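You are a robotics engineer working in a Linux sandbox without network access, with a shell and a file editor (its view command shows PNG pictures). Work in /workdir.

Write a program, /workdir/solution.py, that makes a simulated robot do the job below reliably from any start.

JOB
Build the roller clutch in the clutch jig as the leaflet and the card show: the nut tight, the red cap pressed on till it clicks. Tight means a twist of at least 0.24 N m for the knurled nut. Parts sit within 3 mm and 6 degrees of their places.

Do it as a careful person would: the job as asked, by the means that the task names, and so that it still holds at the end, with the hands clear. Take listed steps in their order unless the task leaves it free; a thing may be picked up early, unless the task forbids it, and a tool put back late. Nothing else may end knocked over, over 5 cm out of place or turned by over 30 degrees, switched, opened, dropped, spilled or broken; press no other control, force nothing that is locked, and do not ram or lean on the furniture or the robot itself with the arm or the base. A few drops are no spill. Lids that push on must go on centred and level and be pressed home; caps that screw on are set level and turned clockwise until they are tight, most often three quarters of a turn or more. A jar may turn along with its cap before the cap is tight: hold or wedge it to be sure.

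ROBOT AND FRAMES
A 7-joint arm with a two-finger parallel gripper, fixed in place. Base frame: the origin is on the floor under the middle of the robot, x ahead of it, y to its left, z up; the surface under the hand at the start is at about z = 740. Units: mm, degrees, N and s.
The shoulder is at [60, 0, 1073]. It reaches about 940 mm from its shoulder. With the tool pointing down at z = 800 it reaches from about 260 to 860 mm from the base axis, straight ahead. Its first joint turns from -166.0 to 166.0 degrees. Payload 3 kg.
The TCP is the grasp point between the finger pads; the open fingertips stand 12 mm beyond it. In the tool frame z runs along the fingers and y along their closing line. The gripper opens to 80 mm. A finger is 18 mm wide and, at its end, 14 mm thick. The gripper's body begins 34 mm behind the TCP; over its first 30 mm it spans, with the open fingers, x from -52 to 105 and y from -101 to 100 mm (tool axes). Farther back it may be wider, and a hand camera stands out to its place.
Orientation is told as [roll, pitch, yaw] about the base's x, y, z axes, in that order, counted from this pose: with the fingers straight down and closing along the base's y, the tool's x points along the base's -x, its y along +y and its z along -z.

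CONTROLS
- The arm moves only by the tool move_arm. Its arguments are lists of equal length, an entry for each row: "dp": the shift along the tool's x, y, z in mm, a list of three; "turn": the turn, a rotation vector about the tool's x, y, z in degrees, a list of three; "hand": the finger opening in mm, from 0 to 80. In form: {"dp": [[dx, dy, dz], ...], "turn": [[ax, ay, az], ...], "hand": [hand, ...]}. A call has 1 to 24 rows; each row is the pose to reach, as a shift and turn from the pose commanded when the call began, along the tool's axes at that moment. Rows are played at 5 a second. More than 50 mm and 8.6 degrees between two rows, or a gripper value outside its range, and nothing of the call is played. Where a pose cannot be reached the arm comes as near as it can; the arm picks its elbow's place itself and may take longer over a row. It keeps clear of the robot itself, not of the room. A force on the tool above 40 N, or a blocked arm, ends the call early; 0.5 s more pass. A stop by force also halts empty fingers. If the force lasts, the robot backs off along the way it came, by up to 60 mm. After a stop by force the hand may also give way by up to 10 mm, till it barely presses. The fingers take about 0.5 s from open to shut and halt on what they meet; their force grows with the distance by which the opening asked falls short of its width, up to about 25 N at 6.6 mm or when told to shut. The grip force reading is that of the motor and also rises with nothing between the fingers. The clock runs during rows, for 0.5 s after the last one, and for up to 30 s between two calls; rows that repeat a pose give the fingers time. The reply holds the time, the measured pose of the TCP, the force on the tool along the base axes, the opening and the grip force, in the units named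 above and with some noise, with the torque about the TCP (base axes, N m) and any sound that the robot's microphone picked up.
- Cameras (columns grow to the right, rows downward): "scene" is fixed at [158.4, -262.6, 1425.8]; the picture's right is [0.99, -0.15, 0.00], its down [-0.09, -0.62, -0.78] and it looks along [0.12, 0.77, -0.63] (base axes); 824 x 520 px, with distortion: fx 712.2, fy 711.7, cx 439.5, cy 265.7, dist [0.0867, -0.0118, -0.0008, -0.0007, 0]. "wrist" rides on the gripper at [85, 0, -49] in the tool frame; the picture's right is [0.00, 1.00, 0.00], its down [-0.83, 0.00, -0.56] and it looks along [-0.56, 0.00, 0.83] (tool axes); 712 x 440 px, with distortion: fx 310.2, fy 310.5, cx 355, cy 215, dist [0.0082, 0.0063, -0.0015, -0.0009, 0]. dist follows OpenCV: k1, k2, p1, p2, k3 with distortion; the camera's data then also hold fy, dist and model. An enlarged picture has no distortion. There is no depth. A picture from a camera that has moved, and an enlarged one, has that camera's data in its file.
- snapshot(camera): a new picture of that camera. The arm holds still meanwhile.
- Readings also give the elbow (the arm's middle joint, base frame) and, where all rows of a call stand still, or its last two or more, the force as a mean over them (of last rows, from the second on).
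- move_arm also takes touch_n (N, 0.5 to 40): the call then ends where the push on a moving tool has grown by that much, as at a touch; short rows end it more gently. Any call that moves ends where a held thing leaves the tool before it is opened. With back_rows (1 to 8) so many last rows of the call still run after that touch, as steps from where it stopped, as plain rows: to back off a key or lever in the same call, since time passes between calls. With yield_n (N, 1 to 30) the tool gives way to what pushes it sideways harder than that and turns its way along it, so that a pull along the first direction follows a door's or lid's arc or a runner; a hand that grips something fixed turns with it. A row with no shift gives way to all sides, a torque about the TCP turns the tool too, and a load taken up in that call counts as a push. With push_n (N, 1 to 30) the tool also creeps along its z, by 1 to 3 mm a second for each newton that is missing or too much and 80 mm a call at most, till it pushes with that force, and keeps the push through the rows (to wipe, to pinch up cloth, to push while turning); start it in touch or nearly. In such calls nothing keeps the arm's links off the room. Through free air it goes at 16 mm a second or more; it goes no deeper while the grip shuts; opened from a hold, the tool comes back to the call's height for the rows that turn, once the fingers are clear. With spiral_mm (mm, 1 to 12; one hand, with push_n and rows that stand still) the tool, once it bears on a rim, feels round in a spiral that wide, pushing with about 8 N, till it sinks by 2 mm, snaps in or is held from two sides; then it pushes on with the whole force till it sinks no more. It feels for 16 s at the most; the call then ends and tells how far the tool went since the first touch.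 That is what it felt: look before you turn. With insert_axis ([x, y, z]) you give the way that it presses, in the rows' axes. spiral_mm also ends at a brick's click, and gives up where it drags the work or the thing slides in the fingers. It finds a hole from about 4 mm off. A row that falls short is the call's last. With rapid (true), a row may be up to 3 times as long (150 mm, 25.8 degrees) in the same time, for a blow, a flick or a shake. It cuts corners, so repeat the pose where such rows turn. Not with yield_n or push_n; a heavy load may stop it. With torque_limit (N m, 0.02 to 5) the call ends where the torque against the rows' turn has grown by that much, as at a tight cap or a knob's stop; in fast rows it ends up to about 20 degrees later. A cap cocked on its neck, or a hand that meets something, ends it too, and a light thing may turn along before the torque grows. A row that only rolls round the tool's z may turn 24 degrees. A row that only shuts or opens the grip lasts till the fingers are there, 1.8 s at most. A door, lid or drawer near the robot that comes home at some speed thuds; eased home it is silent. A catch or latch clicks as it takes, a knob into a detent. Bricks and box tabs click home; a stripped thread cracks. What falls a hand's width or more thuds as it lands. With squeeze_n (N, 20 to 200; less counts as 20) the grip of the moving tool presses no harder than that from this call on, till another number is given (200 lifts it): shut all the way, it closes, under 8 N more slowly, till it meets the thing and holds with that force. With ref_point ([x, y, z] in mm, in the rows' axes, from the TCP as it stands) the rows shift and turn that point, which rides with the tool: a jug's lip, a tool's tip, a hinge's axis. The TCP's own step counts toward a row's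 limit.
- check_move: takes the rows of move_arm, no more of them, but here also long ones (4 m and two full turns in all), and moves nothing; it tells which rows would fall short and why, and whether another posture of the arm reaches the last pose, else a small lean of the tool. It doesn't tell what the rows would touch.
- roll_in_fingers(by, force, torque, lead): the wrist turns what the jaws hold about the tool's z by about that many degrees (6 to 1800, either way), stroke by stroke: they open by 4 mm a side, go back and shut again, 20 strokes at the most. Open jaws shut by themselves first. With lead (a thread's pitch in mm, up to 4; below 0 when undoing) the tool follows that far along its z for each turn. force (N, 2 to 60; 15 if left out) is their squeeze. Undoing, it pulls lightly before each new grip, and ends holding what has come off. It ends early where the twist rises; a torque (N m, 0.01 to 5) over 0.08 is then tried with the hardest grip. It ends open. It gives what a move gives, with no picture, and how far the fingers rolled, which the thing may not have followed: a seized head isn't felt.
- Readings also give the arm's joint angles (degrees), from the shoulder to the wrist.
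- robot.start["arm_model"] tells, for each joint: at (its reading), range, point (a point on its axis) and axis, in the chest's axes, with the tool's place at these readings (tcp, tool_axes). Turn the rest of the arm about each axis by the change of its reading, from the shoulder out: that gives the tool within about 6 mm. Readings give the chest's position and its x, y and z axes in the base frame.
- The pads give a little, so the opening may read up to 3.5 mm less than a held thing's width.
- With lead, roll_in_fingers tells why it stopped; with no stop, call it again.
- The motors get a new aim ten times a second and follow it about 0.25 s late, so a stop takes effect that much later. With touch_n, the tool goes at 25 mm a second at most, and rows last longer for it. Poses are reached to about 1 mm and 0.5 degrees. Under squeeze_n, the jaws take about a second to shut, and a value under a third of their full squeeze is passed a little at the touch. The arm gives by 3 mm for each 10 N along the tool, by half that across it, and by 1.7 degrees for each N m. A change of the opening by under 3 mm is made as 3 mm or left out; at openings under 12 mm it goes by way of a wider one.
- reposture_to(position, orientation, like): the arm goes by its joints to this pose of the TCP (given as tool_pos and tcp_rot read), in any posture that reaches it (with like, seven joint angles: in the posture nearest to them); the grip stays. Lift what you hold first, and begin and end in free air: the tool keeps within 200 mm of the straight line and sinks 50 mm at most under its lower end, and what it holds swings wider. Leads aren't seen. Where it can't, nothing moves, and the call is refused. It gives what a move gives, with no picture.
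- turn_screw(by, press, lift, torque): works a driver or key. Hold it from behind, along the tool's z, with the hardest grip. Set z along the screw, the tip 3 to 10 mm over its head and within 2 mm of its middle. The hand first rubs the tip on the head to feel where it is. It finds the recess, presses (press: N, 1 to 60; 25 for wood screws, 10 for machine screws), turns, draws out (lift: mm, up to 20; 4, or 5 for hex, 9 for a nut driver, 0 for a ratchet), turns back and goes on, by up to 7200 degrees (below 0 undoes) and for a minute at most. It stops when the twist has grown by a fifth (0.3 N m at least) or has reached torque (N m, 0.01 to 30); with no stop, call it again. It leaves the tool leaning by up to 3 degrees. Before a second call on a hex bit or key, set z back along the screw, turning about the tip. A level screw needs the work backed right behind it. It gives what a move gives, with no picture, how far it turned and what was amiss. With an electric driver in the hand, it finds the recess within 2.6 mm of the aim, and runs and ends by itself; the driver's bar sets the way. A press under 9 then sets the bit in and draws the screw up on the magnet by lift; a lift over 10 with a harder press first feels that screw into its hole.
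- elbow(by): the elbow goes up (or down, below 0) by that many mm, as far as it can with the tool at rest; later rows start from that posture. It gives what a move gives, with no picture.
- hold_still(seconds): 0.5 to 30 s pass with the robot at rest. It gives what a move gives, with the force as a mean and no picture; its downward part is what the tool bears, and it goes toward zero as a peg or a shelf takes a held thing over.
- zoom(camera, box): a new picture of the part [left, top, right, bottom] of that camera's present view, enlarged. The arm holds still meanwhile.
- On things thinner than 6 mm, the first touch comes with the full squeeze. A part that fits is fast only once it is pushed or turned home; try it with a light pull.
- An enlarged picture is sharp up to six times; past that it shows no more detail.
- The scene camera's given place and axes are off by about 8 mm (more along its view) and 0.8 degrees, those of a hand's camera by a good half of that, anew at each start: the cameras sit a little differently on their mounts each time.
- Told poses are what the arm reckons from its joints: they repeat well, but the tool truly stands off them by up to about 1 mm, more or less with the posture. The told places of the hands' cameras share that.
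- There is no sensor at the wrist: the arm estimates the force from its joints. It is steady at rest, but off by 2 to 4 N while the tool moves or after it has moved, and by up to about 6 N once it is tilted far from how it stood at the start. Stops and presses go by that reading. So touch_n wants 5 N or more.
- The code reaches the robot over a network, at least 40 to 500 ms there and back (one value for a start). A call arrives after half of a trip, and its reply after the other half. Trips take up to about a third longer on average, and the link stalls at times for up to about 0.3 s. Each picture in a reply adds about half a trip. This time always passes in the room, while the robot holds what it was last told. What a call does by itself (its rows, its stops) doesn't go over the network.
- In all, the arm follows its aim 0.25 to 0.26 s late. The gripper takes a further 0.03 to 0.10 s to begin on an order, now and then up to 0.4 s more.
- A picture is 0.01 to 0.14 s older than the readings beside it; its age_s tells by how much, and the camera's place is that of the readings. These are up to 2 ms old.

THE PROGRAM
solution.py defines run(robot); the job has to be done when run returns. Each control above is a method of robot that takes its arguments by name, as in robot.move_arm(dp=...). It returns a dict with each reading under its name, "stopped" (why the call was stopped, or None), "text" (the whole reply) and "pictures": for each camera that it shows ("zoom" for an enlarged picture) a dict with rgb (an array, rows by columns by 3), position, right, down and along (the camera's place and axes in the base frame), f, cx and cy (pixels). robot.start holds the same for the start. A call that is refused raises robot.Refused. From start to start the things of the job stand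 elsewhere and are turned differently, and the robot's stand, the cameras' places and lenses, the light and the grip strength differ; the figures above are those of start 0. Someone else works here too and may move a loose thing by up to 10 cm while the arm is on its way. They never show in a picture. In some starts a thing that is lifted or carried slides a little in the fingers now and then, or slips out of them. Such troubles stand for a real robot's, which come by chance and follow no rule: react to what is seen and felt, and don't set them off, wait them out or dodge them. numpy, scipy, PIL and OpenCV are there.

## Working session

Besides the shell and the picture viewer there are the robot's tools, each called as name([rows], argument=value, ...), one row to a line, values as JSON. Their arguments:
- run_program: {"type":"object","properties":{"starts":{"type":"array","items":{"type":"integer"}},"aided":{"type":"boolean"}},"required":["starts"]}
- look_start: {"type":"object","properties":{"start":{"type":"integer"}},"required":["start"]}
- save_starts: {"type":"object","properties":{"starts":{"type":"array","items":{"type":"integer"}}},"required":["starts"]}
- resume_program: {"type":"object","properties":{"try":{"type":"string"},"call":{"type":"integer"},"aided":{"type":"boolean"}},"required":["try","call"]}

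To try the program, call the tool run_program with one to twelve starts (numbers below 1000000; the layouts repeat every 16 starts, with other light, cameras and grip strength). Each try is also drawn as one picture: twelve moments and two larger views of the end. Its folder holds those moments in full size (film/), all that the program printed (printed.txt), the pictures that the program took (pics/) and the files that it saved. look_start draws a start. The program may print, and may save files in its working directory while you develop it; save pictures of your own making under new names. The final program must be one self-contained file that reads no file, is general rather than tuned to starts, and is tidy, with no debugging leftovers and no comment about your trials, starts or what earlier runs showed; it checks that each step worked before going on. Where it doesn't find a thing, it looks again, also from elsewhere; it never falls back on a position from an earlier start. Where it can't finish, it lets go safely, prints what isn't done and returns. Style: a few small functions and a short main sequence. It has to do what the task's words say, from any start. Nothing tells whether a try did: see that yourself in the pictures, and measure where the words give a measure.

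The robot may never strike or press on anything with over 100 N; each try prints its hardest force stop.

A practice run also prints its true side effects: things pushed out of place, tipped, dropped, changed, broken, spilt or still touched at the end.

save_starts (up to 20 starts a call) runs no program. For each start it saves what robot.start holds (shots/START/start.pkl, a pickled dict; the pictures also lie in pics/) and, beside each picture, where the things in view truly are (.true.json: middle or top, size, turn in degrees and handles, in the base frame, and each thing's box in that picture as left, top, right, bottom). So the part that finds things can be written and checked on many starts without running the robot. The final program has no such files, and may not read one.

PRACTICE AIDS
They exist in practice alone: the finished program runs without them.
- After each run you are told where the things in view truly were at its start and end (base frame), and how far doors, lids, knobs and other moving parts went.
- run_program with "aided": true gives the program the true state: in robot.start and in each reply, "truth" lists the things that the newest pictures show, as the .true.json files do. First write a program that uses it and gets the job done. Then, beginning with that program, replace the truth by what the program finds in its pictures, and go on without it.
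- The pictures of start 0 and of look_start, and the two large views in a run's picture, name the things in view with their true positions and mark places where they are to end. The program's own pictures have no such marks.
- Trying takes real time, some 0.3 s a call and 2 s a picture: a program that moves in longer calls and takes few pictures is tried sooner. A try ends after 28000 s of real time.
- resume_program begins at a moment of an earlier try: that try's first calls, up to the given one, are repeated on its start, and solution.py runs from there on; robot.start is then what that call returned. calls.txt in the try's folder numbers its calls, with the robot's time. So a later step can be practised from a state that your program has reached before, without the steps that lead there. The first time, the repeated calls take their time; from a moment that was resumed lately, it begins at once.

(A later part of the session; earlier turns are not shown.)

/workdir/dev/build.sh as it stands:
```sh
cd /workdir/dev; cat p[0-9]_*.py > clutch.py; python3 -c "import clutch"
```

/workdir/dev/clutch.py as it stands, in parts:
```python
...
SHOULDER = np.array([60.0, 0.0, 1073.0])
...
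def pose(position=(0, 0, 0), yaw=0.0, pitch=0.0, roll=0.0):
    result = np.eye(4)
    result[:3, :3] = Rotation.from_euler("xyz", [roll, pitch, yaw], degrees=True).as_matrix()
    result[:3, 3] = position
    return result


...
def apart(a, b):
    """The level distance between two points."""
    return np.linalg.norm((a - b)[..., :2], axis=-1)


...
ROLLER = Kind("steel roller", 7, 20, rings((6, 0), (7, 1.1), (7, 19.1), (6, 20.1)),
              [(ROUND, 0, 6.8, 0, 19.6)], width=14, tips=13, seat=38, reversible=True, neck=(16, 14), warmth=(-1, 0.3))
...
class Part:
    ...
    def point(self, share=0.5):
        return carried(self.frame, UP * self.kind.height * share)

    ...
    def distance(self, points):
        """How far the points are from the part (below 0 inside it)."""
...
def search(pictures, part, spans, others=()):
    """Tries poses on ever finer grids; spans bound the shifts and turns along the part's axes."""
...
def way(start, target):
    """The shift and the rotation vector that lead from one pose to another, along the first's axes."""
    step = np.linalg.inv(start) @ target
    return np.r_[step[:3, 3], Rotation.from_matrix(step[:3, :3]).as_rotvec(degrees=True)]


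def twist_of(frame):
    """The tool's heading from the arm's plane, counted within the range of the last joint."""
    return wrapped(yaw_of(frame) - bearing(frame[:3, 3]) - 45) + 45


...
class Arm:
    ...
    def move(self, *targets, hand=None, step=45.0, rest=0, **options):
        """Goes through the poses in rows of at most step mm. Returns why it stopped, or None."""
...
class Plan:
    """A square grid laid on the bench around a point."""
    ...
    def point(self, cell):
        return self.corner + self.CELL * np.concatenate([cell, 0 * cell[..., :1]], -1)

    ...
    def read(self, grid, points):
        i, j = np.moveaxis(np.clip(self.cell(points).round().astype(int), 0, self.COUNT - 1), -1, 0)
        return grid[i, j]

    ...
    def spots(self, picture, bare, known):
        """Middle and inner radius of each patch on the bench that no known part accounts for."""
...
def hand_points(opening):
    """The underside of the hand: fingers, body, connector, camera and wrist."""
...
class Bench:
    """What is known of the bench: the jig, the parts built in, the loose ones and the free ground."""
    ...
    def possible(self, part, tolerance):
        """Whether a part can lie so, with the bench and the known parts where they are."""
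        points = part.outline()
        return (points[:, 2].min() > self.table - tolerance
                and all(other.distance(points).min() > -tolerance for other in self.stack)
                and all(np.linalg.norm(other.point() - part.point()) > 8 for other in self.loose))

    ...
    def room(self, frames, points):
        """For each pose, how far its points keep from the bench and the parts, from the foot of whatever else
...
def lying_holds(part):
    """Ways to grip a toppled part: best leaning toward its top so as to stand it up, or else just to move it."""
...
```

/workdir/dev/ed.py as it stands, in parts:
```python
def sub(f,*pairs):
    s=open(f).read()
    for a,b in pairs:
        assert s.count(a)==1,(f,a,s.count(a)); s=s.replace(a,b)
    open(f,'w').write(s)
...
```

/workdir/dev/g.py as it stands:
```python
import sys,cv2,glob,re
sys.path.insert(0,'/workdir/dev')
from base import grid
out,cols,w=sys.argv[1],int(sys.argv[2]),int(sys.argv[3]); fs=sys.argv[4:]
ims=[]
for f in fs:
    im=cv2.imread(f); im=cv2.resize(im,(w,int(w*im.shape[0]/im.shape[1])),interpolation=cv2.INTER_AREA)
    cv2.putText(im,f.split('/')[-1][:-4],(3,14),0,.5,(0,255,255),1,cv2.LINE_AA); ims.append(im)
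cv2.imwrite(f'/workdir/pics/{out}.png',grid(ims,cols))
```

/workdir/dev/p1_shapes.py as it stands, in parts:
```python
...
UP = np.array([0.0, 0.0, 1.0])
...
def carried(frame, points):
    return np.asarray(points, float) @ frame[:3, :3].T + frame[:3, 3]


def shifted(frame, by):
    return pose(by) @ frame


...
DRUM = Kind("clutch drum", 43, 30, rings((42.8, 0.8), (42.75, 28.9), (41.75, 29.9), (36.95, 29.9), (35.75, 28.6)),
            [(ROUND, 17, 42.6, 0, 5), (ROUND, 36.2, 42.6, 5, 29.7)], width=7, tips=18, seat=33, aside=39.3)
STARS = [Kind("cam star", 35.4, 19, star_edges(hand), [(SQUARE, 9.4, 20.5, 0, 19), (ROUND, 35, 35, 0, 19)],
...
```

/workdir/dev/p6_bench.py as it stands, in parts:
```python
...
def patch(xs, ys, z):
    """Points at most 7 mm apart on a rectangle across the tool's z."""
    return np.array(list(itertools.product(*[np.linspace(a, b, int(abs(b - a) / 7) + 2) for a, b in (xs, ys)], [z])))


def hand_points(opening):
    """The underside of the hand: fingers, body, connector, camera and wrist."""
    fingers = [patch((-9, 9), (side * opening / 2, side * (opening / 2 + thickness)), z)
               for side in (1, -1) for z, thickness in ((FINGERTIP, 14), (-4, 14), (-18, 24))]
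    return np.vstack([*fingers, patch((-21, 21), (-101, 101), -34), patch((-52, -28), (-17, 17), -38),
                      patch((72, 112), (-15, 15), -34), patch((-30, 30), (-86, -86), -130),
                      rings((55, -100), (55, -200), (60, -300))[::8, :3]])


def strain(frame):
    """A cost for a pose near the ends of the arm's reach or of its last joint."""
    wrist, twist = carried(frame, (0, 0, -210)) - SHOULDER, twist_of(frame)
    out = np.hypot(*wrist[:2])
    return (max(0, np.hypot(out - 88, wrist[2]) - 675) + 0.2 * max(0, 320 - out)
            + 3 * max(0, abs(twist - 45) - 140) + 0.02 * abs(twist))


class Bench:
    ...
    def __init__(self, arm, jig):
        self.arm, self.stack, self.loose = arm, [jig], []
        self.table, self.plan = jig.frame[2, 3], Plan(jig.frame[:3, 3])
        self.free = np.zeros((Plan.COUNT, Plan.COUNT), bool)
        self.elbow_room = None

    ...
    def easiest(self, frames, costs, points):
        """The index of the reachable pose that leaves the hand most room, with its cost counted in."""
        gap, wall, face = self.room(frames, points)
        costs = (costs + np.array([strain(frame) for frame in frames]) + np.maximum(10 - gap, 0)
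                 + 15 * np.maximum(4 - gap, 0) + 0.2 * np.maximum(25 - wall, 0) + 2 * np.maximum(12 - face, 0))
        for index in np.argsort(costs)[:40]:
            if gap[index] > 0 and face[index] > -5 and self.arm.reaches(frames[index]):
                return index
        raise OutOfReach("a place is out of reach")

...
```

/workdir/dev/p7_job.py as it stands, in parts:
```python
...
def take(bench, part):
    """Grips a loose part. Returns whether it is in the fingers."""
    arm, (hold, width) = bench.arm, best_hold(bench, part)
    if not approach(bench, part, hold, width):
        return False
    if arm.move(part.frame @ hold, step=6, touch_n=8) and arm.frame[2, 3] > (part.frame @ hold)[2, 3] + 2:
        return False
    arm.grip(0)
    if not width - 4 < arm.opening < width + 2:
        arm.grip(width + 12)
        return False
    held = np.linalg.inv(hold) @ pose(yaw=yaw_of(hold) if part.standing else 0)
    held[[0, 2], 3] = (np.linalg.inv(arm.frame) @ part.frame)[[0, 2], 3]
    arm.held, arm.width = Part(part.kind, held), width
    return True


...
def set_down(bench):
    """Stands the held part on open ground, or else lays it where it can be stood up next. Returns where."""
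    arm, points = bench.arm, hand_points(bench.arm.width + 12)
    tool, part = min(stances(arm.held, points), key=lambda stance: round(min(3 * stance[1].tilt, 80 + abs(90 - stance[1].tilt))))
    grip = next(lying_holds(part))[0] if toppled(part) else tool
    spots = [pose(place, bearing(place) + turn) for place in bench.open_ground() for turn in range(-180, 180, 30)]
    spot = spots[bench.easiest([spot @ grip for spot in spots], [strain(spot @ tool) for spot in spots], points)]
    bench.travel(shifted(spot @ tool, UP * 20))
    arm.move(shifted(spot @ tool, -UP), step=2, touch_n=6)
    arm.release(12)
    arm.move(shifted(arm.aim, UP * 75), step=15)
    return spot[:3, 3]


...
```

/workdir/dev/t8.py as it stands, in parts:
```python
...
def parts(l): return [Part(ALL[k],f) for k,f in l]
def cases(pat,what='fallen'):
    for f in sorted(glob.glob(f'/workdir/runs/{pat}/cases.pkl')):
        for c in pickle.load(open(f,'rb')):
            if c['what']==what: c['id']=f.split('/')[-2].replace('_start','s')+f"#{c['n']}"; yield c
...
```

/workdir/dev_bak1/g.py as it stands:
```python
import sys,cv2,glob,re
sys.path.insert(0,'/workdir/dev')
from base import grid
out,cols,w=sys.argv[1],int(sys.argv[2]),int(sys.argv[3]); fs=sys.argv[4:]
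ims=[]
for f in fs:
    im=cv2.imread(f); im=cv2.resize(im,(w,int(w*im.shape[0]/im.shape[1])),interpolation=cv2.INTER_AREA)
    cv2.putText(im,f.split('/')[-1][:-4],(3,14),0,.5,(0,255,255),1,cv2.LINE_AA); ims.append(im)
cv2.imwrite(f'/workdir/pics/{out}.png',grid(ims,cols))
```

```bash
cd /workdir; cat runs/026_start12/printed.txt; tail -n 400 runs/026_start12/log.txt | grep -n "CHAOS\|LOCATE\|EVENT\|TAKE\|SETDOWN" | tail -12 | cut -c1-200; echo; cat runs/026_start5/printed.txt; grep "CHAOS\|LOCATE\|EVENT\|TAKE\|SETDOWN\|FALLEN" runs/026_start5/log.txt | head -24 | cut -c1-200; ls runs/026_start12/o_* | tail -4
```

```text
chaos spring 3; chaos roller 5; chaos roller 4; Not done: a place is out of reach. Not built in: steel roller, steel roller, steel roller, clutch cover, knurled nut, thread cap.
183:CHAOS steel roller 5
187:EVENT Dropped (on purpose)
223:LOCATE [398.  415.4 748.2] tilt 90 s0.66 | T [398.0, 415.0, 747.0] y133.0 t90 z[738.0, 756.0]
230:TAKE True steel roller [390.71 408.54 748.16] ypr [-42.36  86.9  -85.62] s0.66 held steel roller [3.01 0.   7.88] ypr [ -8.28 -68.03   7.68] s0.00
238:SETDOWN [272.8  419.23 741.18]
279:LOCATE [274.2 420.1 751.2] tilt 0 s0.91 | T [274.0, 420.0, 750.0] y131.0 t0 z[740.0, 760.0]
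292:TAKE True steel roller [273.93 420.23 740.89] ypr [-180.    0.   -0.] s0.91 held steel roller [2.000e-02 0.000e+00 2.481e+01] ypr [180.   0. 180.] s0.00
332:TAKE True steel roller [448.93 676.63 741.24] ypr [ 0. -0.  0.] s0.72 held steel roller [ 2.03  0.   25.42] ypr [-180.   -8. -180.] s0.00
336:CHAOS steel roller 4
340:EVENT Dropped (on purpose)
386:LOCATE [407.5 638.8 748.2] tilt 90 s0.61 | T [407.0, 639.0, 747.0] y-28.0 t90 z[739.0, 755.0]
398:EVENT OutOfReach a place is out of reach

chaos shaft 6; event: the clutch shaft does not go in
Not done: the clutch shaft does not go in. Not built in: clutch shaft, bronze bush, clutch drum, cam star, rubber spring, rubber spring, rubber spring, rubber spring, steel roller, steel roller, steel roller, steel roller, clutch cover, knurled nut, thread cap.
TAKE True clutch shaft [592.55 390.33 741.14] ypr [ 8.94  0.   -0.  ] s0.75 held clutch shaft [ 0.27  0.   49.86] ypr [-180.    0. -180.] s0.00
CHAOS clutch shaft 6
EVENT Dropped (on purpose)
FALLEN clutch shaft [515.91 320.77 777.82] 43 [-14.  14.] cpu 21 (np.float64(0.49), 106)
LOCATE [516.3 344.6 757. ] tilt 106 s0.49 | T [517.0, 345.0, 756.0] y-52.0 t105 z[719.0, 793.0]
TAKE False clutch shaft [517.74 305.64 767.87] ypr [ -56.     71.76 -149.45] s0.49 held None
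FALLEN clutch shaft [515.91 366.77 777.82] 43 [-14.  14.] cpu 24 (np.float64(0.43), 106)
LOCATE [516.6 344.7 757. ] tilt 106 s0.43 | T [517.0, 345.0, 756.0] y-52.0 t105 z[719.0, 793.0]
FALLEN clutch shaft [517.91 320.77 777.82] 43 [-14.  14.] cpu 24 (np.float64(0.49), 106)
LOCATE [516.2 344.6 757.1] tilt 106 s0.49 | T [517.0, 345.0, 756.0] y-52.0 t105 z[719.0, 793.0]
TAKE False clutch shaft [517.67 305.7  768.15] ypr [ -57.45   71.78 -150.85] s0.49 held None
FALLEN clutch shaft [517.91 320.77 777.82] 43 [-14.  14.] cpu 20 (np.float64(0.45), 105)
LOCATE [516.3 344.6 757.1] tilt 105 s0.45 | T [517.0, 345.0, 756.0] y-52.0 t105 z[719.0, 793.0]
FALLEN clutch shaft [516.22 344.64 777.82] 55 [-14.  14.] cpu 28 (np.float64(0.47), 106)
LOCATE [516.4 344.5 757.3] tilt 106 s0.47 | T [517.0, 345.0, 756.0] y-52.0 t105 z[719.0, 793.0]
TAKE False clutch shaft [517.98 305.65 768.51] ypr [-174.99    9.02  106.35] s0.47 held None
FALLEN clutch shaft [517.91 320.77 777.82] 43 [-14.  14.] cpu 24 (np.float64(0.46), 105)
LOCATE [516.2 344.7 757.2] tilt 105 s0.46 | T [517.0, 345.0, 756.0] y-52.0 t105 z[719.0, 793.0]
TAKE False clutch shaft [517.86 305.65 767.64] ypr [ -56.41   72.62 -150.01] s0.46 held None
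FALLEN clutch shaft [515.91 366.77 777.82] 43 [-14.  14.] cpu 25 (np.float64(0.43), 106)
LOCATE [516.6 344.5 757.4] tilt 106 s0.43 | T [517.0, 345.0, 756.0] y-52.0 t105 z[719.0, 793.0]
FALLEN clutch shaft [519.91 320.77 777.82] 43 [-14.  14.] cpu 25 (np.float64(0.5), 105)
LOCATE [516.2 344.6 757. ] tilt 105 s0.50 | T [517.0, 345.0, 756.0] y-52.0 t105 z[719.0, 793.0]
TAKE False clutch shaft [517.86 305.53 767.71] ypr [ -58.53   72.6  -152.1 ] s0.50 held None
runs/026_start12/o_0382_loc0.png
runs/026_start12/o_0382_loc1.png
runs/026_start12/o_0382_loc2.png
runs/026_start12/o_map.png
```

```bash
cd /workdir; n=$(grep -n "TAKE False" runs/026_start5/log.txt | head -1 | cut -d: -f1); sed -n "$((n-9)),$((n))p" runs/026_start5/log.txt | cut -c1-260; python3 dev/g.py a 3 500 runs/026_start12/o_0382_loc*.png $(ls runs/026_start5/o_*loc*.png | head -3)
```

```text
  #73 t113.4 move_a {'n': 7, 'd': [0.0, 0.0, 0.0], 'h': 80.0} -> [516.0, 321.0, 892.9] [0.0, -0.1, 125.1] F [0.4, 0.3, -0.5] Tz 0.02 op 80.0 0.0 j3 5.4  {'mean force': [0.43, 0.19, -0.51]}
  #74 zoom {'camera': 'wrist', 'box': [64, 4, 629, 354]} 
FALLEN clutch shaft [515.91 320.77 777.82] 43 [-14.  14.] cpu 21 (np.float64(0.49), 106)
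LOCATE [516.3 344.6 757. ] tilt 106 s0.49 | T [517.0, 345.0, 756.0] y-52.0 t105 z[719.0, 793.0]
  #75 check_move {'n': 9, 'd': [-42.0, -28.8, 135.9], 'h': 80.0} every row is in reach
EASIEST [515.28 371.71 756.91] twist 53 lean 44 room [ 0.4  43.86 79.37] strain 1.1 cost 83.2
  #76 t137.9 move_a {'n': 12, 'd': [-42.0, -28.8, 60.9], 'h': 80.0} -> [515.1, 372.0, 832.0] [0.1, 44.0, 92.2] F [3.7, -0.7, -1.7] Tz -0.09 op 80.0 0.1 j3 -7.1  
  #77 t139.3 move_a {'n': 3, 'd': [-39.6, -0.0, 41.0], 'h': 24.0} -> [515.3, 371.5, 774.4] [0.0, 43.9, 92.1] F [2.4, 0.9, -1.2] Tz -0.21 op 24.4 0.1 j3 -6.6  
  #78 t140.7 move_a {'n': 3, 'd': [-12.5, 0.0, 12.9], 'h': 24.0, 'touch_n': 8} -> [515.5, 371.8, 767.4] [0.0, 43.6, 92.1] F [2.5, -1.4, -0.4] Tz -0.29 op 24.4 0.1 j3 -6.5 stopped in row 3: the force on the tool changed by as much as was asked; the commanded po
TAKE False clutch shaft [517.74 305.64 767.87] ypr [ -56.     71.76 -149.45] s0.49 held None
```

View /workdir/pics/a.png

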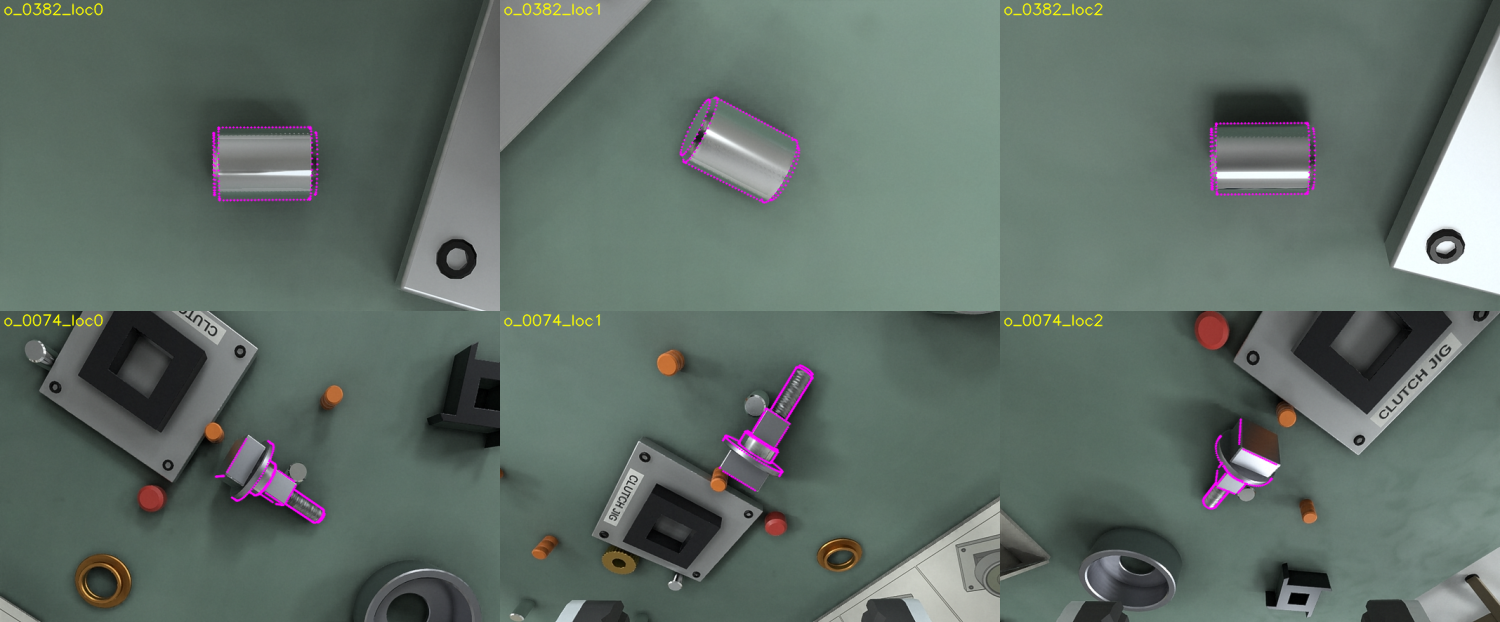

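```bash
cd /workdir; tail -n 18 runs/026_start12/log.txt | cut -c1-420; grep IDENT runs/026_start12/log.txt | grep -v None | head -16 | cut -c1-130
```

```text
  #381 t616.0 move_a {'n': 7, 'd': [0.0, -0.0, 0.0], 'h': 80.0} -> [409.0, 641.1, 862.8] [0.1, -0.2, 151.6] F [1.9, -0.7, 0.6] Tz -0.04 op 80.0 0.1 j3 48.8  {'mean force': [1.81, -1.02, 0.91]}
  #382 zoom {'camera': 'wrist', 'box': [272, 118, 438, 221]} 
FALLEN steel roller [408.8  641.23 748.18] 19 [0.] cpu 8 (np.float64(0.61), 90)
LOCATE [407.5 638.8 748.2] tilt 90 s0.61 | T [407.0, 639.0, 747.0] y-28.0 t90 z[739.0, 755.0]
  #383 t626.5 move_a {'n': 7, 'd': [-0.1, 0.1, -286.9], 'h': 80.0} -> [409.1, 641.0, 1150.2] [0.0, -0.3, 151.5] F [1.4, -1.3, -0.6] Tz 0.04 op 80.0 0.0 j3 54.9  
  #384 t630.8 move_a {'n': 18, 'd': [-0.2, 290.0, 0.1], 'h': 80.0} -> [271.2, 386.5, 1149.8] [-0.2, 24.1, 61.5] F [1.7, -0.9, 2.1] Tz -0.1 op 80.0 0.0 j3 52.7  {'mean force': [1.49, -0.65, 1.94]}
  #385 t633.3 repost {'position': [271.2, 386.5, 1149.8], 'orientation': [-0.2, 24.1, 61.5], 'like': [61.453329531060994, 0, 0, 150, 0, 30, 0]} -> [271.5, 386.4, 1150.2] [0.1, 24.1, 61.6] F [0.9, -0.4, 2.9] Tz -0.14 op 80.0 0.1 j3 2.4  
  #386 check_move {'n': 9, 'd': [-428.1, 0.1, 240.1], 'h': 80.0} would fall short: row 8 (row 8: the arm is stretched; short by 28.0 mm and 252.0 degrees; another posture of the arm reaches the last pose)
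  #387 check_move {'n': 9, 'd': [-431.0, 0.1, 238.6], 'h': 80.0} would fall short: row 8, 9 (row 8: the arm is stretched; short by 33.0 mm and 285.0 degrees; another posture of the arm reaches the last pose)
  #388 check_move {'n': 9, 'd': [-431.9, 0.1, 237.7], 'h': 80.0} would fall short: row 7, 8, 9 (row 7: the arm is stretched; short by 9.0 mm and 5.0 degrees; no clear posture reaches the last pose from here; it does with the tool turned by [28.0, 7.0, -8.0] degrees about the base axes)
  #389 check_move {'n': 9, 'd': [-420.1, 0.0, 243.5], 'h': 80.0} would fall short: row 8, 9 (row 8: the arm is stretched; short by 30.0 mm and 253.0 degrees; another posture of the arm reaches the last pose)
  #390 check_move {'n': 9, 'd': [-421.0, 0.0, 242.6], 'h': 80.0} would fall short: row 8, 9 (row 8: the arm is stretched; short by 38.0 mm and 334.0 degrees; no clear posture reaches the last pose from here; it does with the tool turned by [28.0, 7.0, -8.0] degrees about the base axes)
  #391 check_move {'n': 9, 'd': [-431.0, 0.1, 238.6], 'h': 80.0} would fall short: row 7, 8, 9 (row 7: the arm is stretched; short by 25.0 mm and 1.0 degrees; another posture of the arm reaches the last pose)
  #392 check_move {'n': 9, 'd': [-422.5, 0.0, 241.4], 'h': 80.0} would fall short: row 6, 7, 8, 9 (row 6: the arm is stretched; short by 27.0 mm and 1.0 degrees; no clear posture reaches the last pose from here; it does with the tool turned by [26.0, -14.0, 0.0] degrees about the base axes)
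  #393 check_move {'n': 9, 'd': [-433.5, 0.1, 236.5], 'h': 80.0} would fall short: row 6, 7, 8, 9 (row 6: the arm is stretched; short by 35.0 mm and 1.0 degrees; no clear posture reaches the last pose from here; it does with the tool turned by [26.0, -14.0, 0.0] degrees about the base axes)
EVENT OutOfReach a place is out of reach
  #394 t635.9 move_a {'n': 1, 'd': [-0.0, 0.0, 0.0], 'h': 80.0} -> [271.4, 386.4, 1150.2] [0.1, 24.1, 61.6] F [0.9, -0.3, 2.9] Tz -0.13 op 80.0 0.0 j3 2.5  {'mean force': [0.98, -0.39, 2.74]}
WALL 952 {'move_arm': 494, 'snapshot': 22, 'zoom': 195, 'check_move': 91, 'reposture_to': 8}
IDENT [390.8  475.23 741.18] 6.3 rubber spring [386.48 475.57 741.18] ypr [ 0. -0.  0.] s0.72 | T [387.0, 475.0, 750.0] y65.0 t0 z
IDENT [316.8  485.23 741.18] 4.9 steel roller [316.34 484.22 741.18] ypr [ 0. -0.  0.] s0.74 | T [316.0, 484.0, 750.0] y26.0 t0 z[
IDENT [442.8  607.23 741.18] 8.8 rubber spring [437.79 601.08 741.18] ypr [ 0.  0. -0.] s0.80 | T [438.0, 601.0, 750.0] y-101.0 t0
IDENT [254.8  501.23 741.18] 11.5 thread cap [255.77 499.65 741.18] ypr [0. 0. 0.] s0.89 | T [256.0, 500.0, 747.0] y-96.0 t0 z[740
IDENT [316.8  667.23 741.18] 5.3 steel roller [316.15 658.18 741.18] ypr [-0. -0.  0.] s0.71 | T [317.0, 659.0, 750.0] y27.0 t0 z[
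IDENT [386.8  405.23 741.18] 8.1 rubber spring [384.24 406.89 741.18] ypr [ 0. -0.  0.] s0.76 | T [384.0, 407.0, 750.0] y171.0 t0 
IDENT [504.8  469.23 741.18] 8.8 rubber spring [497.8  467.91 741.18] ypr [ 0. -0.  0.] s0.73 | T [498.0, 467.0, 750.0] y67.0 t0 z
IDENT [454.8  687.23 741.18] 5.3 steel roller [448.28 676.73 741.18] ypr [ 0. -0.  0.] s0.72 | T [449.0, 677.0, 750.0] y-159.0 t0 
IDENT [554.8  531.23 741.18] 26.4 clutch cover [557.36 525.69 741.18] ypr [-0. -0.  0.] s0.82 | T [558.0, 525.0, 746.0] y20.0 t0 z
IDENT [362.8  745.23 741.18] 44.1 clutch drum [358.27 724.61 741.18] ypr [-0. -0.  0.] s0.77 | T [359.0, 725.0, 755.0] y-129.0 t0 
IDENT [232.8  407.23 741.18] 22.0 clutch shaft [235.8  406.85 741.18] ypr [-20.17  -0.     0.  ] s0.79 | T [235.0, 407.0, 780.0] y
IDENT [362.8  341.23 741.18] 16.5 knurled nut [360.9  343.29 741.18] ypr [ 0. -0.  0.] s0.80 | T [361.0, 343.0, 745.0] y-152.0 t0 
IDENT [138.8  617.23 741.18] 20.7 cam star [140.08 613.96 741.18] ypr [-46.54  -0.    -0.  ] s0.70 | T [140.0, 614.0, 750.0] y-137
IDENT [406.8  235.23 741.18] 4.9 steel roller [403.27 243.25 741.18] ypr [ 0. -0. -0.] s0.82 | T [403.0, 243.0, 750.0] y81.0 t0 z[
IDENT [ 54.8  729.23 741.18] 22.8 bronze bush [ 55.73 728.04 741.18] ypr [-0.  0.  0.] s0.83 | T [56.0, 729.0, 744.0] y167.0 t0 z[
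IDENT [400.8  475.23 741.18] 8.9 steel roller [403.27 243.25 741.18] ypr [ 0. -0. -0.] s0.82 | T [403.0, 243.0, 750.0] y81.0 t0 z[
```

```bash
cd /workdir; cat > dev/drops.py <<'EOF'
import sys,re,glob
for f in sorted(sum([glob.glob(f'/workdir/runs/{p}_start*/log.txt') for p in sys.argv[1:]],[])):
    L=open(f).read().split('\n')
    for i,l in enumerate(L):
        if l.startswith('EVENT Dropped') and 'purpose' not in l:
            prev=[x for x in L[:i] if x.startswith('  #') and '->' in x][-1]
            take=[j for j,x in enumerate(L[:i]) if x.startswith('TAKE True')][-1]
            t0=float(re.search(r' t([\d.]+)',[x for x in L[:take] if x.startswith('  #') and '->' in x][-1]).group(1)); t1=float(re.search(r' t([\d.]+)',prev).group(1))
            nxt=[x for x in L[i:] if x.startswith('LOCATE ') or x.startswith('TAKE')][:1]
            print(f.split('/')[-2],l[18:].split(' slip')[0],'dt %.1f'%(t1-t0),re.search(r'-> (\[.*?\])',prev).group(1),'from',re.search(r'\[.*?\]',L[take]).group(0),'|',nxt and nxt[0][:100])
EOF
python3 dev/drops.py 019 020 021 022 023 024 025 026; ls -d runs/0{19,20,21,22,23,24,25,26}* | wc -l
```

```text
023_start5 clutch drum dt 3.0 [528.9, 272.6, 877.6] from [537.16 488.27 740.47] | []
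023_start6 clutch drum dt 2.4 [295.6, 768.7, 878.0] from [279.12 806.39 740.92] | TAKE True clutch drum [286.69 792.56 740.91] ypr [-0. -0. -0.] s0.75 held clutch drum [ -6.25 -39.3 
023_start9 bronze bush dt 2.0 [163.2, 505.2, 862.6] from [157.86 496.65 738.75] | TAKE True bronze bush [155.31 498.16 738.88] ypr [-0.  0. -0.] s0.76 held bronze bush [-0.06  0.   1
023_start9 steel roller dt 2.4 [298.4, 525.6, 873.8] from [328.3  483.99 739.02] | TAKE True steel roller [157.17 427.32 738.49] ypr [ 0. -0. -0.] s0.69 held steel roller [-0.12  0.  
025_start11 steel roller dt 2.5 [446.4, 526.8, 858.8] from [503.88 508.7  740.32] | LOCATE [481.7 516.1 750.6] tilt 0 s0.00 | T [481.0, 516.0, 750.0] y-122.0 t0 z[740.0, 760.0]
025_start11 knurled nut dt 2.5 [224.0, 504.2, 863.7] from [160.2  467.78 740.76] | LOCATE [198.5 489.1 746.1] tilt 0 s0.00 | T [199.0, 489.0, 745.0] y119.0 t0 z[740.0, 751.0]
025_start11 knurled nut dt 2.2 [206.6, 493.0, 863.3] from [198.17 488.92 740.39] | LOCATE [198.5 489.2 746.1] tilt 0 s0.00 | T [199.0, 489.0, 745.0] y121.0 t0 z[740.0, 751.0]
025_start14 rubber spring dt 2.6 [255.3, 426.7, 858.6] from [231.59 349.49 739.  ] | LOCATE [248.8 402.2 749.4] tilt 0 s0.00 | T [249.0, 403.0, 750.0] y117.0 t0 z[740.0, 760.0]
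026_start11 clutch drum dt 2.6 [212.3, 710.5, 879.1] from [168.49 780.21 741.11] | LOCATE [221.1 707.7 756.1] tilt 0 s0.74 | T [221.0, 707.0, 755.0] y25.0 t0 z[740.0, 770.0]
026_start13 clutch drum dt 1.6 [75.8, 687.8, 833.0] from [114.64 687.33 740.79] | LOCATE [113.1 687.3 755.7] tilt 0 s0.77 | T [113.0, 688.0, 755.0] y-92.0 t0 z[740.0, 770.0]
026_start13 clutch drum dt 28.6 [226.1, 596.9, 892.5] from [112.66 687.55 740.55] | LOCATE [271.  586.1 791.6] tilt 9 s0.63 | T [271.0, 586.0, 791.0] y-101.0 t9 z[766.0, 815.0]
026_start13 rubber spring dt 2.5 [258.0, 411.3, 874.6] from [259.17 398.04 740.72] | LOCATE [259.1 397.5 750.7] tilt 0 s0.87 | T [259.0, 398.0, 750.0] y94.0 t0 z[740.0, 760.0]
026_start13 clutch cover dt 2.2 [282.1, 492.5, 836.5] from [282.48 508.4  747.78] | LOCATE [294.8 498.9 752.3] tilt 10 s0.68 | T [294.0, 499.0, 752.0] y61.0 t10 z[738.0, 766.0]
026_start13 clutch cover dt 2.2 [292.7, 487.4, 836.9] from [294.03 499.73 745.93] | LOCATE [285.7 490.1 752.5] tilt 10 s0.68 | T [285.0, 490.0, 752.0] y73.0 t10 z[737.0, 767.0]
33
```

```bash
cd /workdir; grep -n "CHAOS\|LOCATE\|EVENT\|TAKE\|SETDOWN\|LOWER\|INSPECT\|INHAND" runs/026_start13/log.txt | sed -n '7,30p' | cut -c1-200; echo; grep -n "CHAOS\|LOCATE\|EVENT\|TAKE\|SETDOWN\|LOWER\|INSPECT\|INHAND" runs/026_start13/log.txt | grep -A22 "CHAOS clutch cover" | cut -c1-220
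```

```text
223:LOWER True off [-0.28 -0.25 -0.23]
231:INSPECT True bronze bush [ 0.25 -0.4  29.61] ypr [89.98  0.   -0.  ] s0.77 | T [266.0, 584.0, 774.0] y7.0 t0 z[770.0, 779.0]
244:TAKE True clutch drum [114.64 687.33 740.79] ypr [-0. -0.  0.] s0.79 held clutch drum [ -0.17 -39.3   30.4 ] ypr [180.   0. 180.] s0.00
249:EVENT Dropped the clutch drum slipped out of the fingers
308:LOCATE [113.1 687.3 755.7] tilt 0 s0.77 | T [113.0, 688.0, 755.0] y-92.0 t0 z[740.0, 770.0]
321:TAKE True clutch drum [112.66 687.55 740.55] ypr [-0. -0.  0.] s0.77 held clutch drum [-1.000e-02 -3.930e+01  2.955e+01] ypr [-180.    0. -180.] s0.00
330:INHAND None clutch drum [0. 0. 0.] ypr [0. 0. 0.] s0.00 | T [260.0, 586.0, 841.0] y-106.0 t23 z[810.0, 873.0]
334:LOWER False off [-1.93  1.54  6.94]
336:EVENT Dropped the clutch drum slipped out of the fingers
367:LOCATE [271.  586.1 791.6] tilt 9 s0.63 | T [271.0, 586.0, 791.0] y-101.0 t9 z[766.0, 815.0]
374:TAKE True clutch drum [269.02 584.97 776.75] ypr [119.1   -0.     8.88] s0.63 held clutch drum [ 0.32 39.3  30.24] ypr [120.   0. 180.] s0.00
381:SETDOWN [346.89 454.52 740.65]
415:LOCATE [348.3 453.7 755.7] tilt 0 s0.78 | T [348.0, 454.0, 755.0] y-103.0 t0 z[740.0, 770.0]
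428:TAKE True clutch drum [347.82 453.56 740.95] ypr [ 0.18 -0.    0.  ] s0.78 held clutch drum [  0.26 -39.3   29.95] ypr [180.   0. 180.] s0.00
437:INHAND None clutch drum [0. 0. 0.] ypr [0. 0. 0.] s0.00 | T [266.0, 584.0, 861.0] y-89.0 t1 z[845.0, 877.0]
440:LOWER True off [-0.63  0.08  0.08]
449:INSPECT True clutch drum [-2.000e-02 -7.200e-01  3.327e+01] ypr [119.83   0.    -0.  ] s0.82 | T [267.0, 585.0, 788.0] y-88.0 t0 z[773.0, 803.0]
465:TAKE True cam star [224.84 807.16 740.46] ypr [-36.97  -0.     0.  ] s0.75 held cam star [-7.73 -0.   26.27] ypr [-180.   24. -180.] s0.00
476:INHAND None cam star [-0.  0.  0.] ypr [-0.  0.  0.] s0.00 | T [267.0, 584.0, 857.0] y-135.0 t0 z[847.0, 867.0]
479:CHAOS off [-1.14 -0.36  0.  ]
481:LOWER True off [-1.03 -0.42 -0.15]
491:INSPECT True cam star [ 0.32 -0.64 38.93] ypr [-179.71    0.      0.  ] s0.62 | T [267.0, 584.0, 789.0] y-135.0 t0 z[779.0, 799.0]
504:TAKE True rubber spring [498.63 463.21 740.37] ypr [ 0. -0. -0.] s0.74 held rubber spring [ 0.33 -0.   26.13] ypr [180.   0. 180.] s0.00
508:CHAOS rubber spring 3

965:CHAOS clutch cover 7
969:EVENT Dropped (on purpose)
1004:LOCATE [283.5 507.4 754.1] tilt 13 s0.66 | T [283.0, 508.0, 754.0] y48.0 t13 z[739.0, 769.0]
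1011:TAKE True clutch cover [282.48 508.4  747.78] ypr [-59.97  12.39  -3.22] s0.66 held clutch cover [-0.21 -0.   17.2 ] ypr [ 15.   0. 180.] s0.00
1015:EVENT Dropped the clutch cover slipped out of the fingers
1044:LOCATE [294.8 498.9 752.3] tilt 10 s0.68 | T [294.0, 499.0, 752.0] y61.0 t10 z[738.0, 766.0]
1051:TAKE True clutch cover [294.03 499.73 745.93] ypr [-59.7    9.44  -2.35] s0.68 held clutch cover [ 0.07 -0.   17.01] ypr [ 15.   0. 180.] s0.00
1055:EVENT Dropped the clutch cover slipped out of the fingers
1104:LOCATE [285.7 490.1 752.5] tilt 10 s0.68 | T [285.0, 490.0, 752.0] y73.0 t10 z[737.0, 767.0]
1111:TAKE True clutch cover [285.   490.99 746.13] ypr [-60.03   9.94  -1.54] s0.68 held clutch cover [-1.000e-02  0.000e+00  1.683e+01] ypr [ 15.   0. 180.] s0.00
1118:SETDOWN [226.89 364.52 740.65]
1148:LOCATE [227.7 364.6 747.2] tilt 0 s0.76 | T [227.0, 365.0, 746.0] y3.0 t0 z[740.0, 753.0]
1161:TAKE True clutch cover [227.63 364.48 740.73] ypr [ 0. -0. -0.] s0.76 held clutch cover [-0.03 -0.   16.97] ypr [-180.    0. -180.] s0.00
1171:INHAND None clutch cover [0. 0. 0.] ypr [0. 0. 0.] s0.00 | T [268.0, 584.0, 854.0] y18.0 t0 z[847.0, 860.0]
1174:LOWER True off [ 0.2  -0.07 -0.3 ]
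1193:INSPECT True clutch cover [ 0.65 -0.52 59.02] ypr [120.13   0.    -0.  ] s0.63 | T [267.0, 584.0, 805.0] y18.0 t0 z[799.0, 812.0]
1206:TAKE True knurled nut [533.15 580.74 740.59] ypr [0. 0. 0.] s0.79 held knurled nut [-0.47  0.   14.7 ] ypr [180.   0. 180.] s0.00
1216:INHAND None knurled nut [0. 0. 0.] ypr [0. 0. 0.] s0.00 | T [267.0, 584.0, 853.0] y90.0 t0 z[847.0, 858.0]
1219:LOWER True off [-0.38  0.5   0.12]
1239:INSPECT True knurled nut [ 5.000e-02 -5.900e-01  8.213e+01] ypr [120.13   0.    -0.  ] s0.69 | T [267.0, 585.0, 828.0] y90.0 t0 z[822.0, 833.0]
1289:INSPECT True knurled nut [ 0.22 -0.59 71.87] ypr [120.14   0.    -0.  ] s0.66 | T [267.0, 585.0, 817.0] y76.0 t0 z[812.0, 823.0]
1302:TAKE True thread cap [188.69 440.48 740.72] ypr [ 0.  0. -0.] s0.87 held thread cap [-0.29  0.   15.98] ypr [180.   0. 180.] s0.00
1311:INHAND None thread cap [-0.    0.01  2.23] ypr [-0.  0. -0.] s0.00 | T [267.0, 584.0, 856.0] y47.0 t1 z[849.0, 863.0]
```

```bash
cd /workdir; sed -n '318,337p' runs/026_start13/log.txt | cut -c1-250; sed -n '1005,1015p;1052,1055p' runs/026_start13/log.txt | cut -c1-270; ls runs/026_start13/o_01[12]*hand*
```

```text
SIGHT True clutch drum [112.49 687.39 740.65] ypr [-0. -0.  0.] s0.77 | T [113.0, 688.0, 755.0] y-92.0 t0 z[740.0, 770.0]
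  #119 t180.5 move_a {'n': 4, 'd': [0.1, 0.2, 18.0], 'h': 19.0, 'touch_n': 8} -> [73.6, 688.5, 770.2] [0.0, 0.2, 89.9] F [-0.4, -0.3, 2.0] Tz 0.08 op 19.3 0.1 j3 18.8  
  #120 t181.8 move_a {'n': 2, 'd': [0.0, 0.0, 0.0], 'h': 0.0} -> [73.2, 687.7, 770.1] [0.0, -0.1, 89.7] F [-1.0, -2.8, 2.4] Tz -0.09 op 7.8 21.4 j3 18.7  {'mean force': [-1.02, -1.23, 2.18]}
TAKE True clutch drum [112.66 687.55 740.55] ypr [-0. -0.  0.] s0.77 held clutch drum [-1.000e-02 -3.930e+01  2.955e+01] ypr [-180.    0. -180.] s0.00
  #121 check_move {'n': 9, 'd': [93.2, -155.5, -43.0], 'h': 0.0} every row is in reach
EASIEST [228.9  594.31 813.55] twist 1 lean 0 room [  3.5  182.44 225.85] strain 0.0 cost 0.0
RELEASE 30
  #122 t186.0 move_a {'n': 15, 'd': [93.2, -155.5, -107.0], 'h': 0.0} -> [229.3, 594.5, 877.3] [-0.3, 0.2, 74.8] F [1.2, 0.0, -3.9] Tz -0.01 op 9.4 21.8 j3 19.1  {'mean force': [1.3, -0.21, -4.1]}
  #123 zoom {'camera': 'wrist', 'box': [57, 35, 522, 322]} 
REVIEW clutch jig [266.84 584.35 740.85] ypr [-45.11  -0.     0.  ] s0.00
  #124 zoom {'camera': 'wrist', 'box': [0, 115, 524, 440]} 
      measure clutch drum [267.46 583.99 840.73] ypr [74.8   0.08  0.1 ] s0.07
INHAND None clutch drum [0. 0. 0.] ypr [0. 0. 0.] s0.00 | T [260.0, 586.0, 841.0] y-106.0 t23 z[810.0, 873.0]
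  #125 t188.2 move_a {'n': 2, 'd': [0.0, 0.2, 11.2], 'h': 0.0} -> [229.2, 594.6, 866.1] [-0.2, 0.1, 74.8] F [1.6, -0.3, -5.3] Tz 0.06 op 9.2 21.5 j3 18.8  
  #126 t191.6 move_a {'n': 13, 'd': [0.0, 0.1, 64.0], 'h': 0.0, 'touch_n': 7} -> [228.4, 595.4, 812.1] [-0.3, 0.1, 74.7] F [0.6, -0.4, -1.7] Tz 0.0 op 7.6 22.4 j3 16.7 stopped in row 13: the force on the tool changed by as much as was asked; the comm
  #127 t208.9 move_a {'n': 3, 'd': [0.0, -0.0, 0.0], 'h': 0.0, 'push_n': 9, 'spiral_mm': 3, 'insert_axis': [-2.235302966476497e-05, 4.4764713543640224e-05, 0.9999999987482342]} -> [226.8, 595.9, 810.3] [-0.2, 0.0, 76.3] F [1.4, -2.1, 2.9] Tz -0.1 op 
LOWER False off [-1.93  1.54  6.94]
  #128 t210.4 move_a {'n': 4, 'd': [-0.0, -0.3, -86.1], 'h': 0.0} -> [226.1, 596.9, 892.5] [0.2, 0.0, 77.4] F [0.0, 0.5, -1.6] Tz 0.0 op 0.0 15.7 j3 21.1 stopped in row 4: the held thing left the tool; the commanded pose is now the measured one {'sto
EVENT Dropped the clutch drum slipped out of the fingers
  #129 t212.1 move_a {'n': 5, 'd': [0.0, 0.8, -217.5], 'h': 80.0} -> [226.2, 596.7, 1110.1] [0.2, 0.0, 77.4] F [-0.1, 0.2, 0.1] Tz 0.21 op 79.8 0.2 j3 25.5  
  #456 check_move {'n': 9, 'd': [-10.1, -3.3, 97.8], 'h': 80.0} every row is in reach
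EASIEST [285.13 505.72 764.36] twist 69 lean -13 room [  4.99 173.95 194.95] strain 1.4 cost 0.2
  #457 t771.1 move_a {'n': 11, 'd': [-10.1, -3.2, 22.8], 'h': 80.0} -> [285.0, 505.6, 839.3] [-0.1, -12.8, 135.2] F [0.3, 0.0, -0.3] Tz 0.11 op 80.0 0.0 j3 24.2  
  #458 t772.4 move_a {'n': 3, 'd': [12.6, 0.1, 55.6], 'h': 48.0} -> [285.2, 505.7, 781.7] [0.0, -12.8, 135.1] F [0.3, 1.0, 0.5] Tz 0.15 op 48.1 0.0 j3 21.6  
  #459 t773.9 move_a {'n': 3, 'd': [4.0, 0.0, 17.5], 'h': 48.0, 'touch_n': 8} -> [285.6, 505.6, 764.6] [-0.1, -12.8, 135.1] F [-0.6, 1.8, 2.0] Tz 0.25 op 48.1 0.1 j3 20.7  
  #460 t775.2 move_a {'n': 2, 'd': [-0.0, 0.0, 0.0], 'h': 0.0} -> [285.5, 505.7, 764.5] [-0.1, -12.9, 135.5] F [0.3, 0.7, 3.4] Tz 0.21 op 35.4 22.4 j3 20.9  {'mean force': [-0.04, 0.77, 2.7]}
TAKE True clutch cover [282.48 508.4  747.78] ypr [-59.97  12.39  -3.22] s0.66 held clutch cover [-0.21 -0.   17.2 ] ypr [ 15.   0. 180.] s0.00
  #461 check_move {'n': 9, 'd': [58.2, 99.2, -6.1], 'h': 0.0} every row is in reach
EASIEST [256.79 394.33 757.15] twist 0 lean 0 room [ 15.99 221.6  241.8 ] strain 0.0 cost 0.0
  #462 t777.4 move_a {'n': 20, 'd': [44.9, 99.0, -64.6], 'h': 0.0} -> [282.1, 492.5, 836.5] [-0.2, -11.6, 127.1] F [-0.2, -0.4, 1.3] Tz 0.19 op 0.0 17.5 j3 21.4 stopped in row 5: the held thing left the tool; the commanded pose is now the measured one {'stopped in row 5
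EVENT Dropped the clutch cover slipped out of the fingers
  #483 check_move {'n': 9, 'd': [44.7, 101.0, -2.2], 'h': 0.0} every row is in reach
EASIEST [256.92 394.58 756.96] twist 0 lean 0 room [ 15.24 220.   240.12] strain 0.0 cost 0.0
  #484 t823.2 move_a {'n': 20, 'd': [34.5, 100.8, -61.3], 'h': 0.0} -> [292.7, 487.4, 836.9] [-0.3, -8.8, 128.1] F [0.3, 0.7, 0.8] Tz 0.07 op 22.8 0.9 j3 40.0 stopped in row 5: the held thing left the tool; the commanded pose is now the measured one {'stopped in row 5':
EVENT Dropped the clutch cover slipped out of the fingers
runs/026_start13/o_0124_hand.png
```

```bash
cd /workdir; for f in runs/0{19,20,21,22,23,24,25,26}_start*/log.txt; do python3 - $f <<'EOF'
import sys,re
L=open(sys.argv[1]).read().split('\n'); out=[]
for i,l in enumerate(L):
    if l.startswith('TAKE True clutch drum'):
        p=[x for x in L[:i] if '->' in x][-1]; out.append(re.search(r'op (\S+ \S+)',p).group(1))
    if l.startswith('INHAND') and 'drum' in l:
        p=[x for x in L[:i] if '->' in x][-1]; m=re.search(r' t(\d+) z\[(.*)\]',l); out.append('-> op '+re.search(r'op (\S+)',p).group(1)+' Fz '+re.search(r'F \[.*?, .*?, (.*?)\]',p).group(1)+' tilt '+(m.group(1) if m else '?')+' |')
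if out: print(sys.argv[1].split('/')[1],*out)
EOF
done
```

```text
019_start0 -> op 7.8 Fz 0.2 tilt 0 | -> op 7.8 Fz -5.0 tilt 1 |
020_start1 -> op 7.8 Fz 0.4 tilt 0 | -> op 7.8 Fz -5.3 tilt 1 |
020_start2 -> op 7.8 Fz 1.4 tilt 0 | -> op 7.8 Fz -4.5 tilt 1 |
020_start3 -> op 7.8 Fz 0.7 tilt 0 | -> op 7.8 Fz -7.1 tilt 1 |
020_start4 -> op 7.5 Fz 3.0 tilt 0 | -> op 7.5 Fz -3.3 tilt 1 |
022_start1 -> op 7.8 Fz -5.9 tilt 1 |
022_start2 -> op 7.8 Fz -5.5 tilt 1 |
022_start4 -> op 7.5 Fz -4.6 tilt 1 |
022_start6 -> op 7.8 Fz -3.4 tilt 2 |
023_start5 7.7 23.7
023_start6 7.8 44.3 7.8 43.9 -> op 7.8 Fz -3.5 tilt 2 |
023_start7 7.8 21.0 -> op 7.8 Fz -3.6 tilt 1 |
023_start8 7.8 37.3 -> op 7.8 Fz -5.8 tilt 1 |
023_start9 8.0 24.8 -> op 8.2 Fz -4.5 tilt 3 |
024_start10 7.8 20.6 7.8 21.3 -> op 7.9 Fz -5.9 tilt 1 |
024_start11 7.7 42.6 7.6 43.0 7.7 42.6 -> op 7.8 Fz -4.4 tilt 1 |
024_start13 7.6 22.3 7.6 22.2 -> op 7.6 Fz -5.0 tilt 1 |
025_start10 7.8 21.2 -> op 7.9 Fz -6.2 tilt 2 |
025_start11 7.7 42.9 -> op 7.7 Fz -3.4 tilt 1 |
025_start12 8.0 24.4 -> op 8.0 Fz -5.7 tilt 1 |
025_start13 7.8 22.3 -> op 7.8 Fz -4.7 tilt 1 |
025_start14 7.6 40.9 -> op 7.6 Fz -5.1 tilt 1 |
025_start15 7.7 27.0 -> op 7.7 Fz -5.5 tilt 1 |
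026_start10 7.8 21.1 -> op 7.9 Fz -6.6 tilt 2 |
026_start11 7.7 43.4 7.7 43.2 -> op 7.7 Fz -3.5 tilt 1 |
026_start12 8.0 24.2 -> op 8.0 Fz -4.8 tilt 1 |
026_start13 7.6 22.0 7.8 21.4 -> op 9.4 Fz -3.9 tilt 23 | 7.8 22.3 7.8 22.0 -> op 7.8 Fz -5.5 tilt 1 |
026_start14 7.7 40.8 -> op 7.7 Fz -6.3 tilt 1 |
```

```bash
cd /workdir/dev; cat ed.py t8.py | head -60; cat > /tmp/e.py <<'EOF'
import sys; sys.path.insert(0,'/workdir/dev')
from ed import *
sub('p1_shapes.py',('width=7, tips=18, seat=33','width=7, tips=13.5, seat=33'))
sub('p6_bench.py',('''patch((-52, -28), (-17, 17), -38),
                      patch((72, 112), (-15, 15), -34), patch((-30, 30), (-86, -86), -130),
''','''patch((72, 112), (-15, 15), -34),
                      *[patch((-52, -28), (-17, 17), z) for z in (-38, -52, -66)], patch((-30, 30), (-86, -86), -130),
'''),
('''        self.arm, self.stack, self.loose = arm, [jig], []
''','''        self.arm, self.stack, self.loose, self.balked = arm, [jig], [], []
'''),
('''        for index in np.argsort(costs)[:40]:
''','''        for tried in self.balked:
            costs += [100 * (np.linalg.norm(way(tried, frame)) < 10) for frame in frames]
        for index in np.argsort(costs)[:40]:
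'''))
sub('p7_job.py',('''    if arm.move(part.frame @ hold, step=6, touch_n=8) and arm.frame[2, 3] > (part.frame @ hold)[2, 3] + 2:
        return False
''','''    goal = part.frame @ hold
    if arm.move(goal, step=6, touch_n=8) and arm.frame[2, 3] > goal[2, 3] + 2:
        bench.balked.append(goal)
        return False
'''),
('''    spot = spots[bench.easiest([spot @ grip for spot in spots], [strain(spot @ tool) for spot in spots], points)]
''','''    both = np.vstack([points, carried(np.linalg.inv(tool) @ grip, points)])
    spot = spots[bench.easiest([shifted(spot @ tool, UP * 3) for spot in spots], [strain(spot @ grip) for spot in spots], both)]
'''))
EOF
python3 /tmp/e.py && sh build.sh
```

```text
def sub(f,*pairs):
    s=open(f).read()
    for a,b in pairs:
        assert s.count(a)==1,(f,a,s.count(a)); s=s.replace(a,b)
    open(f,'w').write(s)
def cut(f,start,end,new):
    s=open(f).read(); a=s.index(start); b=s.index(end,a) if end else len(s); open(f,'w').write(s[:a]+new+s[b:])
import pickle,sys,glob,time
from clutch import *
import clutch as C, base
from mech import show
np.set_printoptions(linewidth=200,suppress=True,precision=1)
ALL=[JIG,*KINDS]
def P(v):
    q=dict(v['pic']); q['rgb']=cv2.imdecode(q.pop('png'),1); return Picture(q,v['mount'],Fingers(v['frame'],v['opening']))
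def parts(l): return [Part(ALL[k],f) for k,f in l]
def cases(pat,what='fallen'):
    for f in sorted(glob.glob(f'/workdir/runs/{pat}/cases.pkl')):
        for c in pickle.load(open(f,'rb')):
            if c['what']==what: c['id']=f.split('/')[-2].replace('_start','s')+f"#{c['n']}"; yield c
def near_truth(c):
    T=[t for t in c['truth'] if 'centre' in t and np.hypot(*(np.array(t['centre'][:2])-c['point'][:2]))<c['span']+3 and t['name']==ALL[c['kinds'][0]].name]
    known=parts(c['stack']+c['loose'])
    T=[t for t in T if all(np.linalg.norm(p.point()-t['centre'])>6 for p in known if p.kind.name==t['name'])]
    return T[0] if T else None
def draw(pic,ps,w=400):
    im=pic.rgb.copy()
    for p in ps:
        for u in drawn(pic,p.frame,visible_edges(pic,p))[0]: cv2.circle(im,(int(round(u[0]*8)),int(round(u[1]*8))),10,(255,0,255),-1,cv2.LINE_AA,3)
    return cv2.resize(im[...,::-1],(w,int(w*440/712)),interpolation=cv2.INTER_AREA)
if __name__=='__main__':
    for c in cases('024*'):
        t=near_truth(c); print(c['id'],ALL[c['kinds'][0]].name[-6:],int(c['span']),t and (t['tilt']),end=' | ')
```

```bash
cd /workdir/dev; cat > t13.py <<'EOF'
from t8 import *
rng=np.random.default_rng(0)
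class A: pass
tot=0; bad=[]; plate=0
C_=[c for c in cases('02[56]*') if len(c['stack'])>=5 and len(c['stack'])<13][::3]
for c in C_[:12]:
    b=Bench.__new__(Bench); b.stack=parts(c['stack']); b.loose=parts(c['loose']); b.table=b.stack[0].frame[2,3]; b.plan=Plan(b.stack[0].frame[:3,3]); b.elbow_room=np.full((700,700),200.)
    for _ in range(14):
        src=b.loose[rng.integers(len(b.loose))].point(); p=src+(b.stack[0].point()-src)*rng.uniform(0,1)+rng.normal(0,15,3); p[2]=b.table+7
        part=Part(ROLLER,pose(p,rng.uniform(0,360),90)@pose((0,0,-10)))
        if not b.possible(part,0):
            part.frame=shifted(part.frame,UP*9.6)
            if not b.possible(part,0) or b.stack[0].distance(part.point()[None])[0]>7.5: continue
            plate+=1
        tools,widths,costs=zip(*lying_holds(part))
        gap,_,_=b.room(tools,np.array([hand_points(w+12) for w in widths]))
        wr=np.array([carried(f,(0,0,-210))-SHOULDER for f in tools]); reach=np.hypot(np.hypot(wr[:,0],wr[:,1])-88,wr[:,2])<705
        tw=np.abs(np.array([twist_of(f) for f in tools])-45)<160
        ok=(gap>0)&reach&tw; tot+=1
        if not ok.any(): bad.append((round(float(apart(part.point(),b.stack[0].point()))),round(float(part.point()[2]-b.table))))
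print(tot,'plate',plate,'bad',len(bad),sorted(bad))
EOF
time python3 t13.py
```

```text
11 plate 11 bad 2 [(44, 17), (46, 17)]
real	0m3.299s
user	0m3.114s
sys	0m0.293s
```

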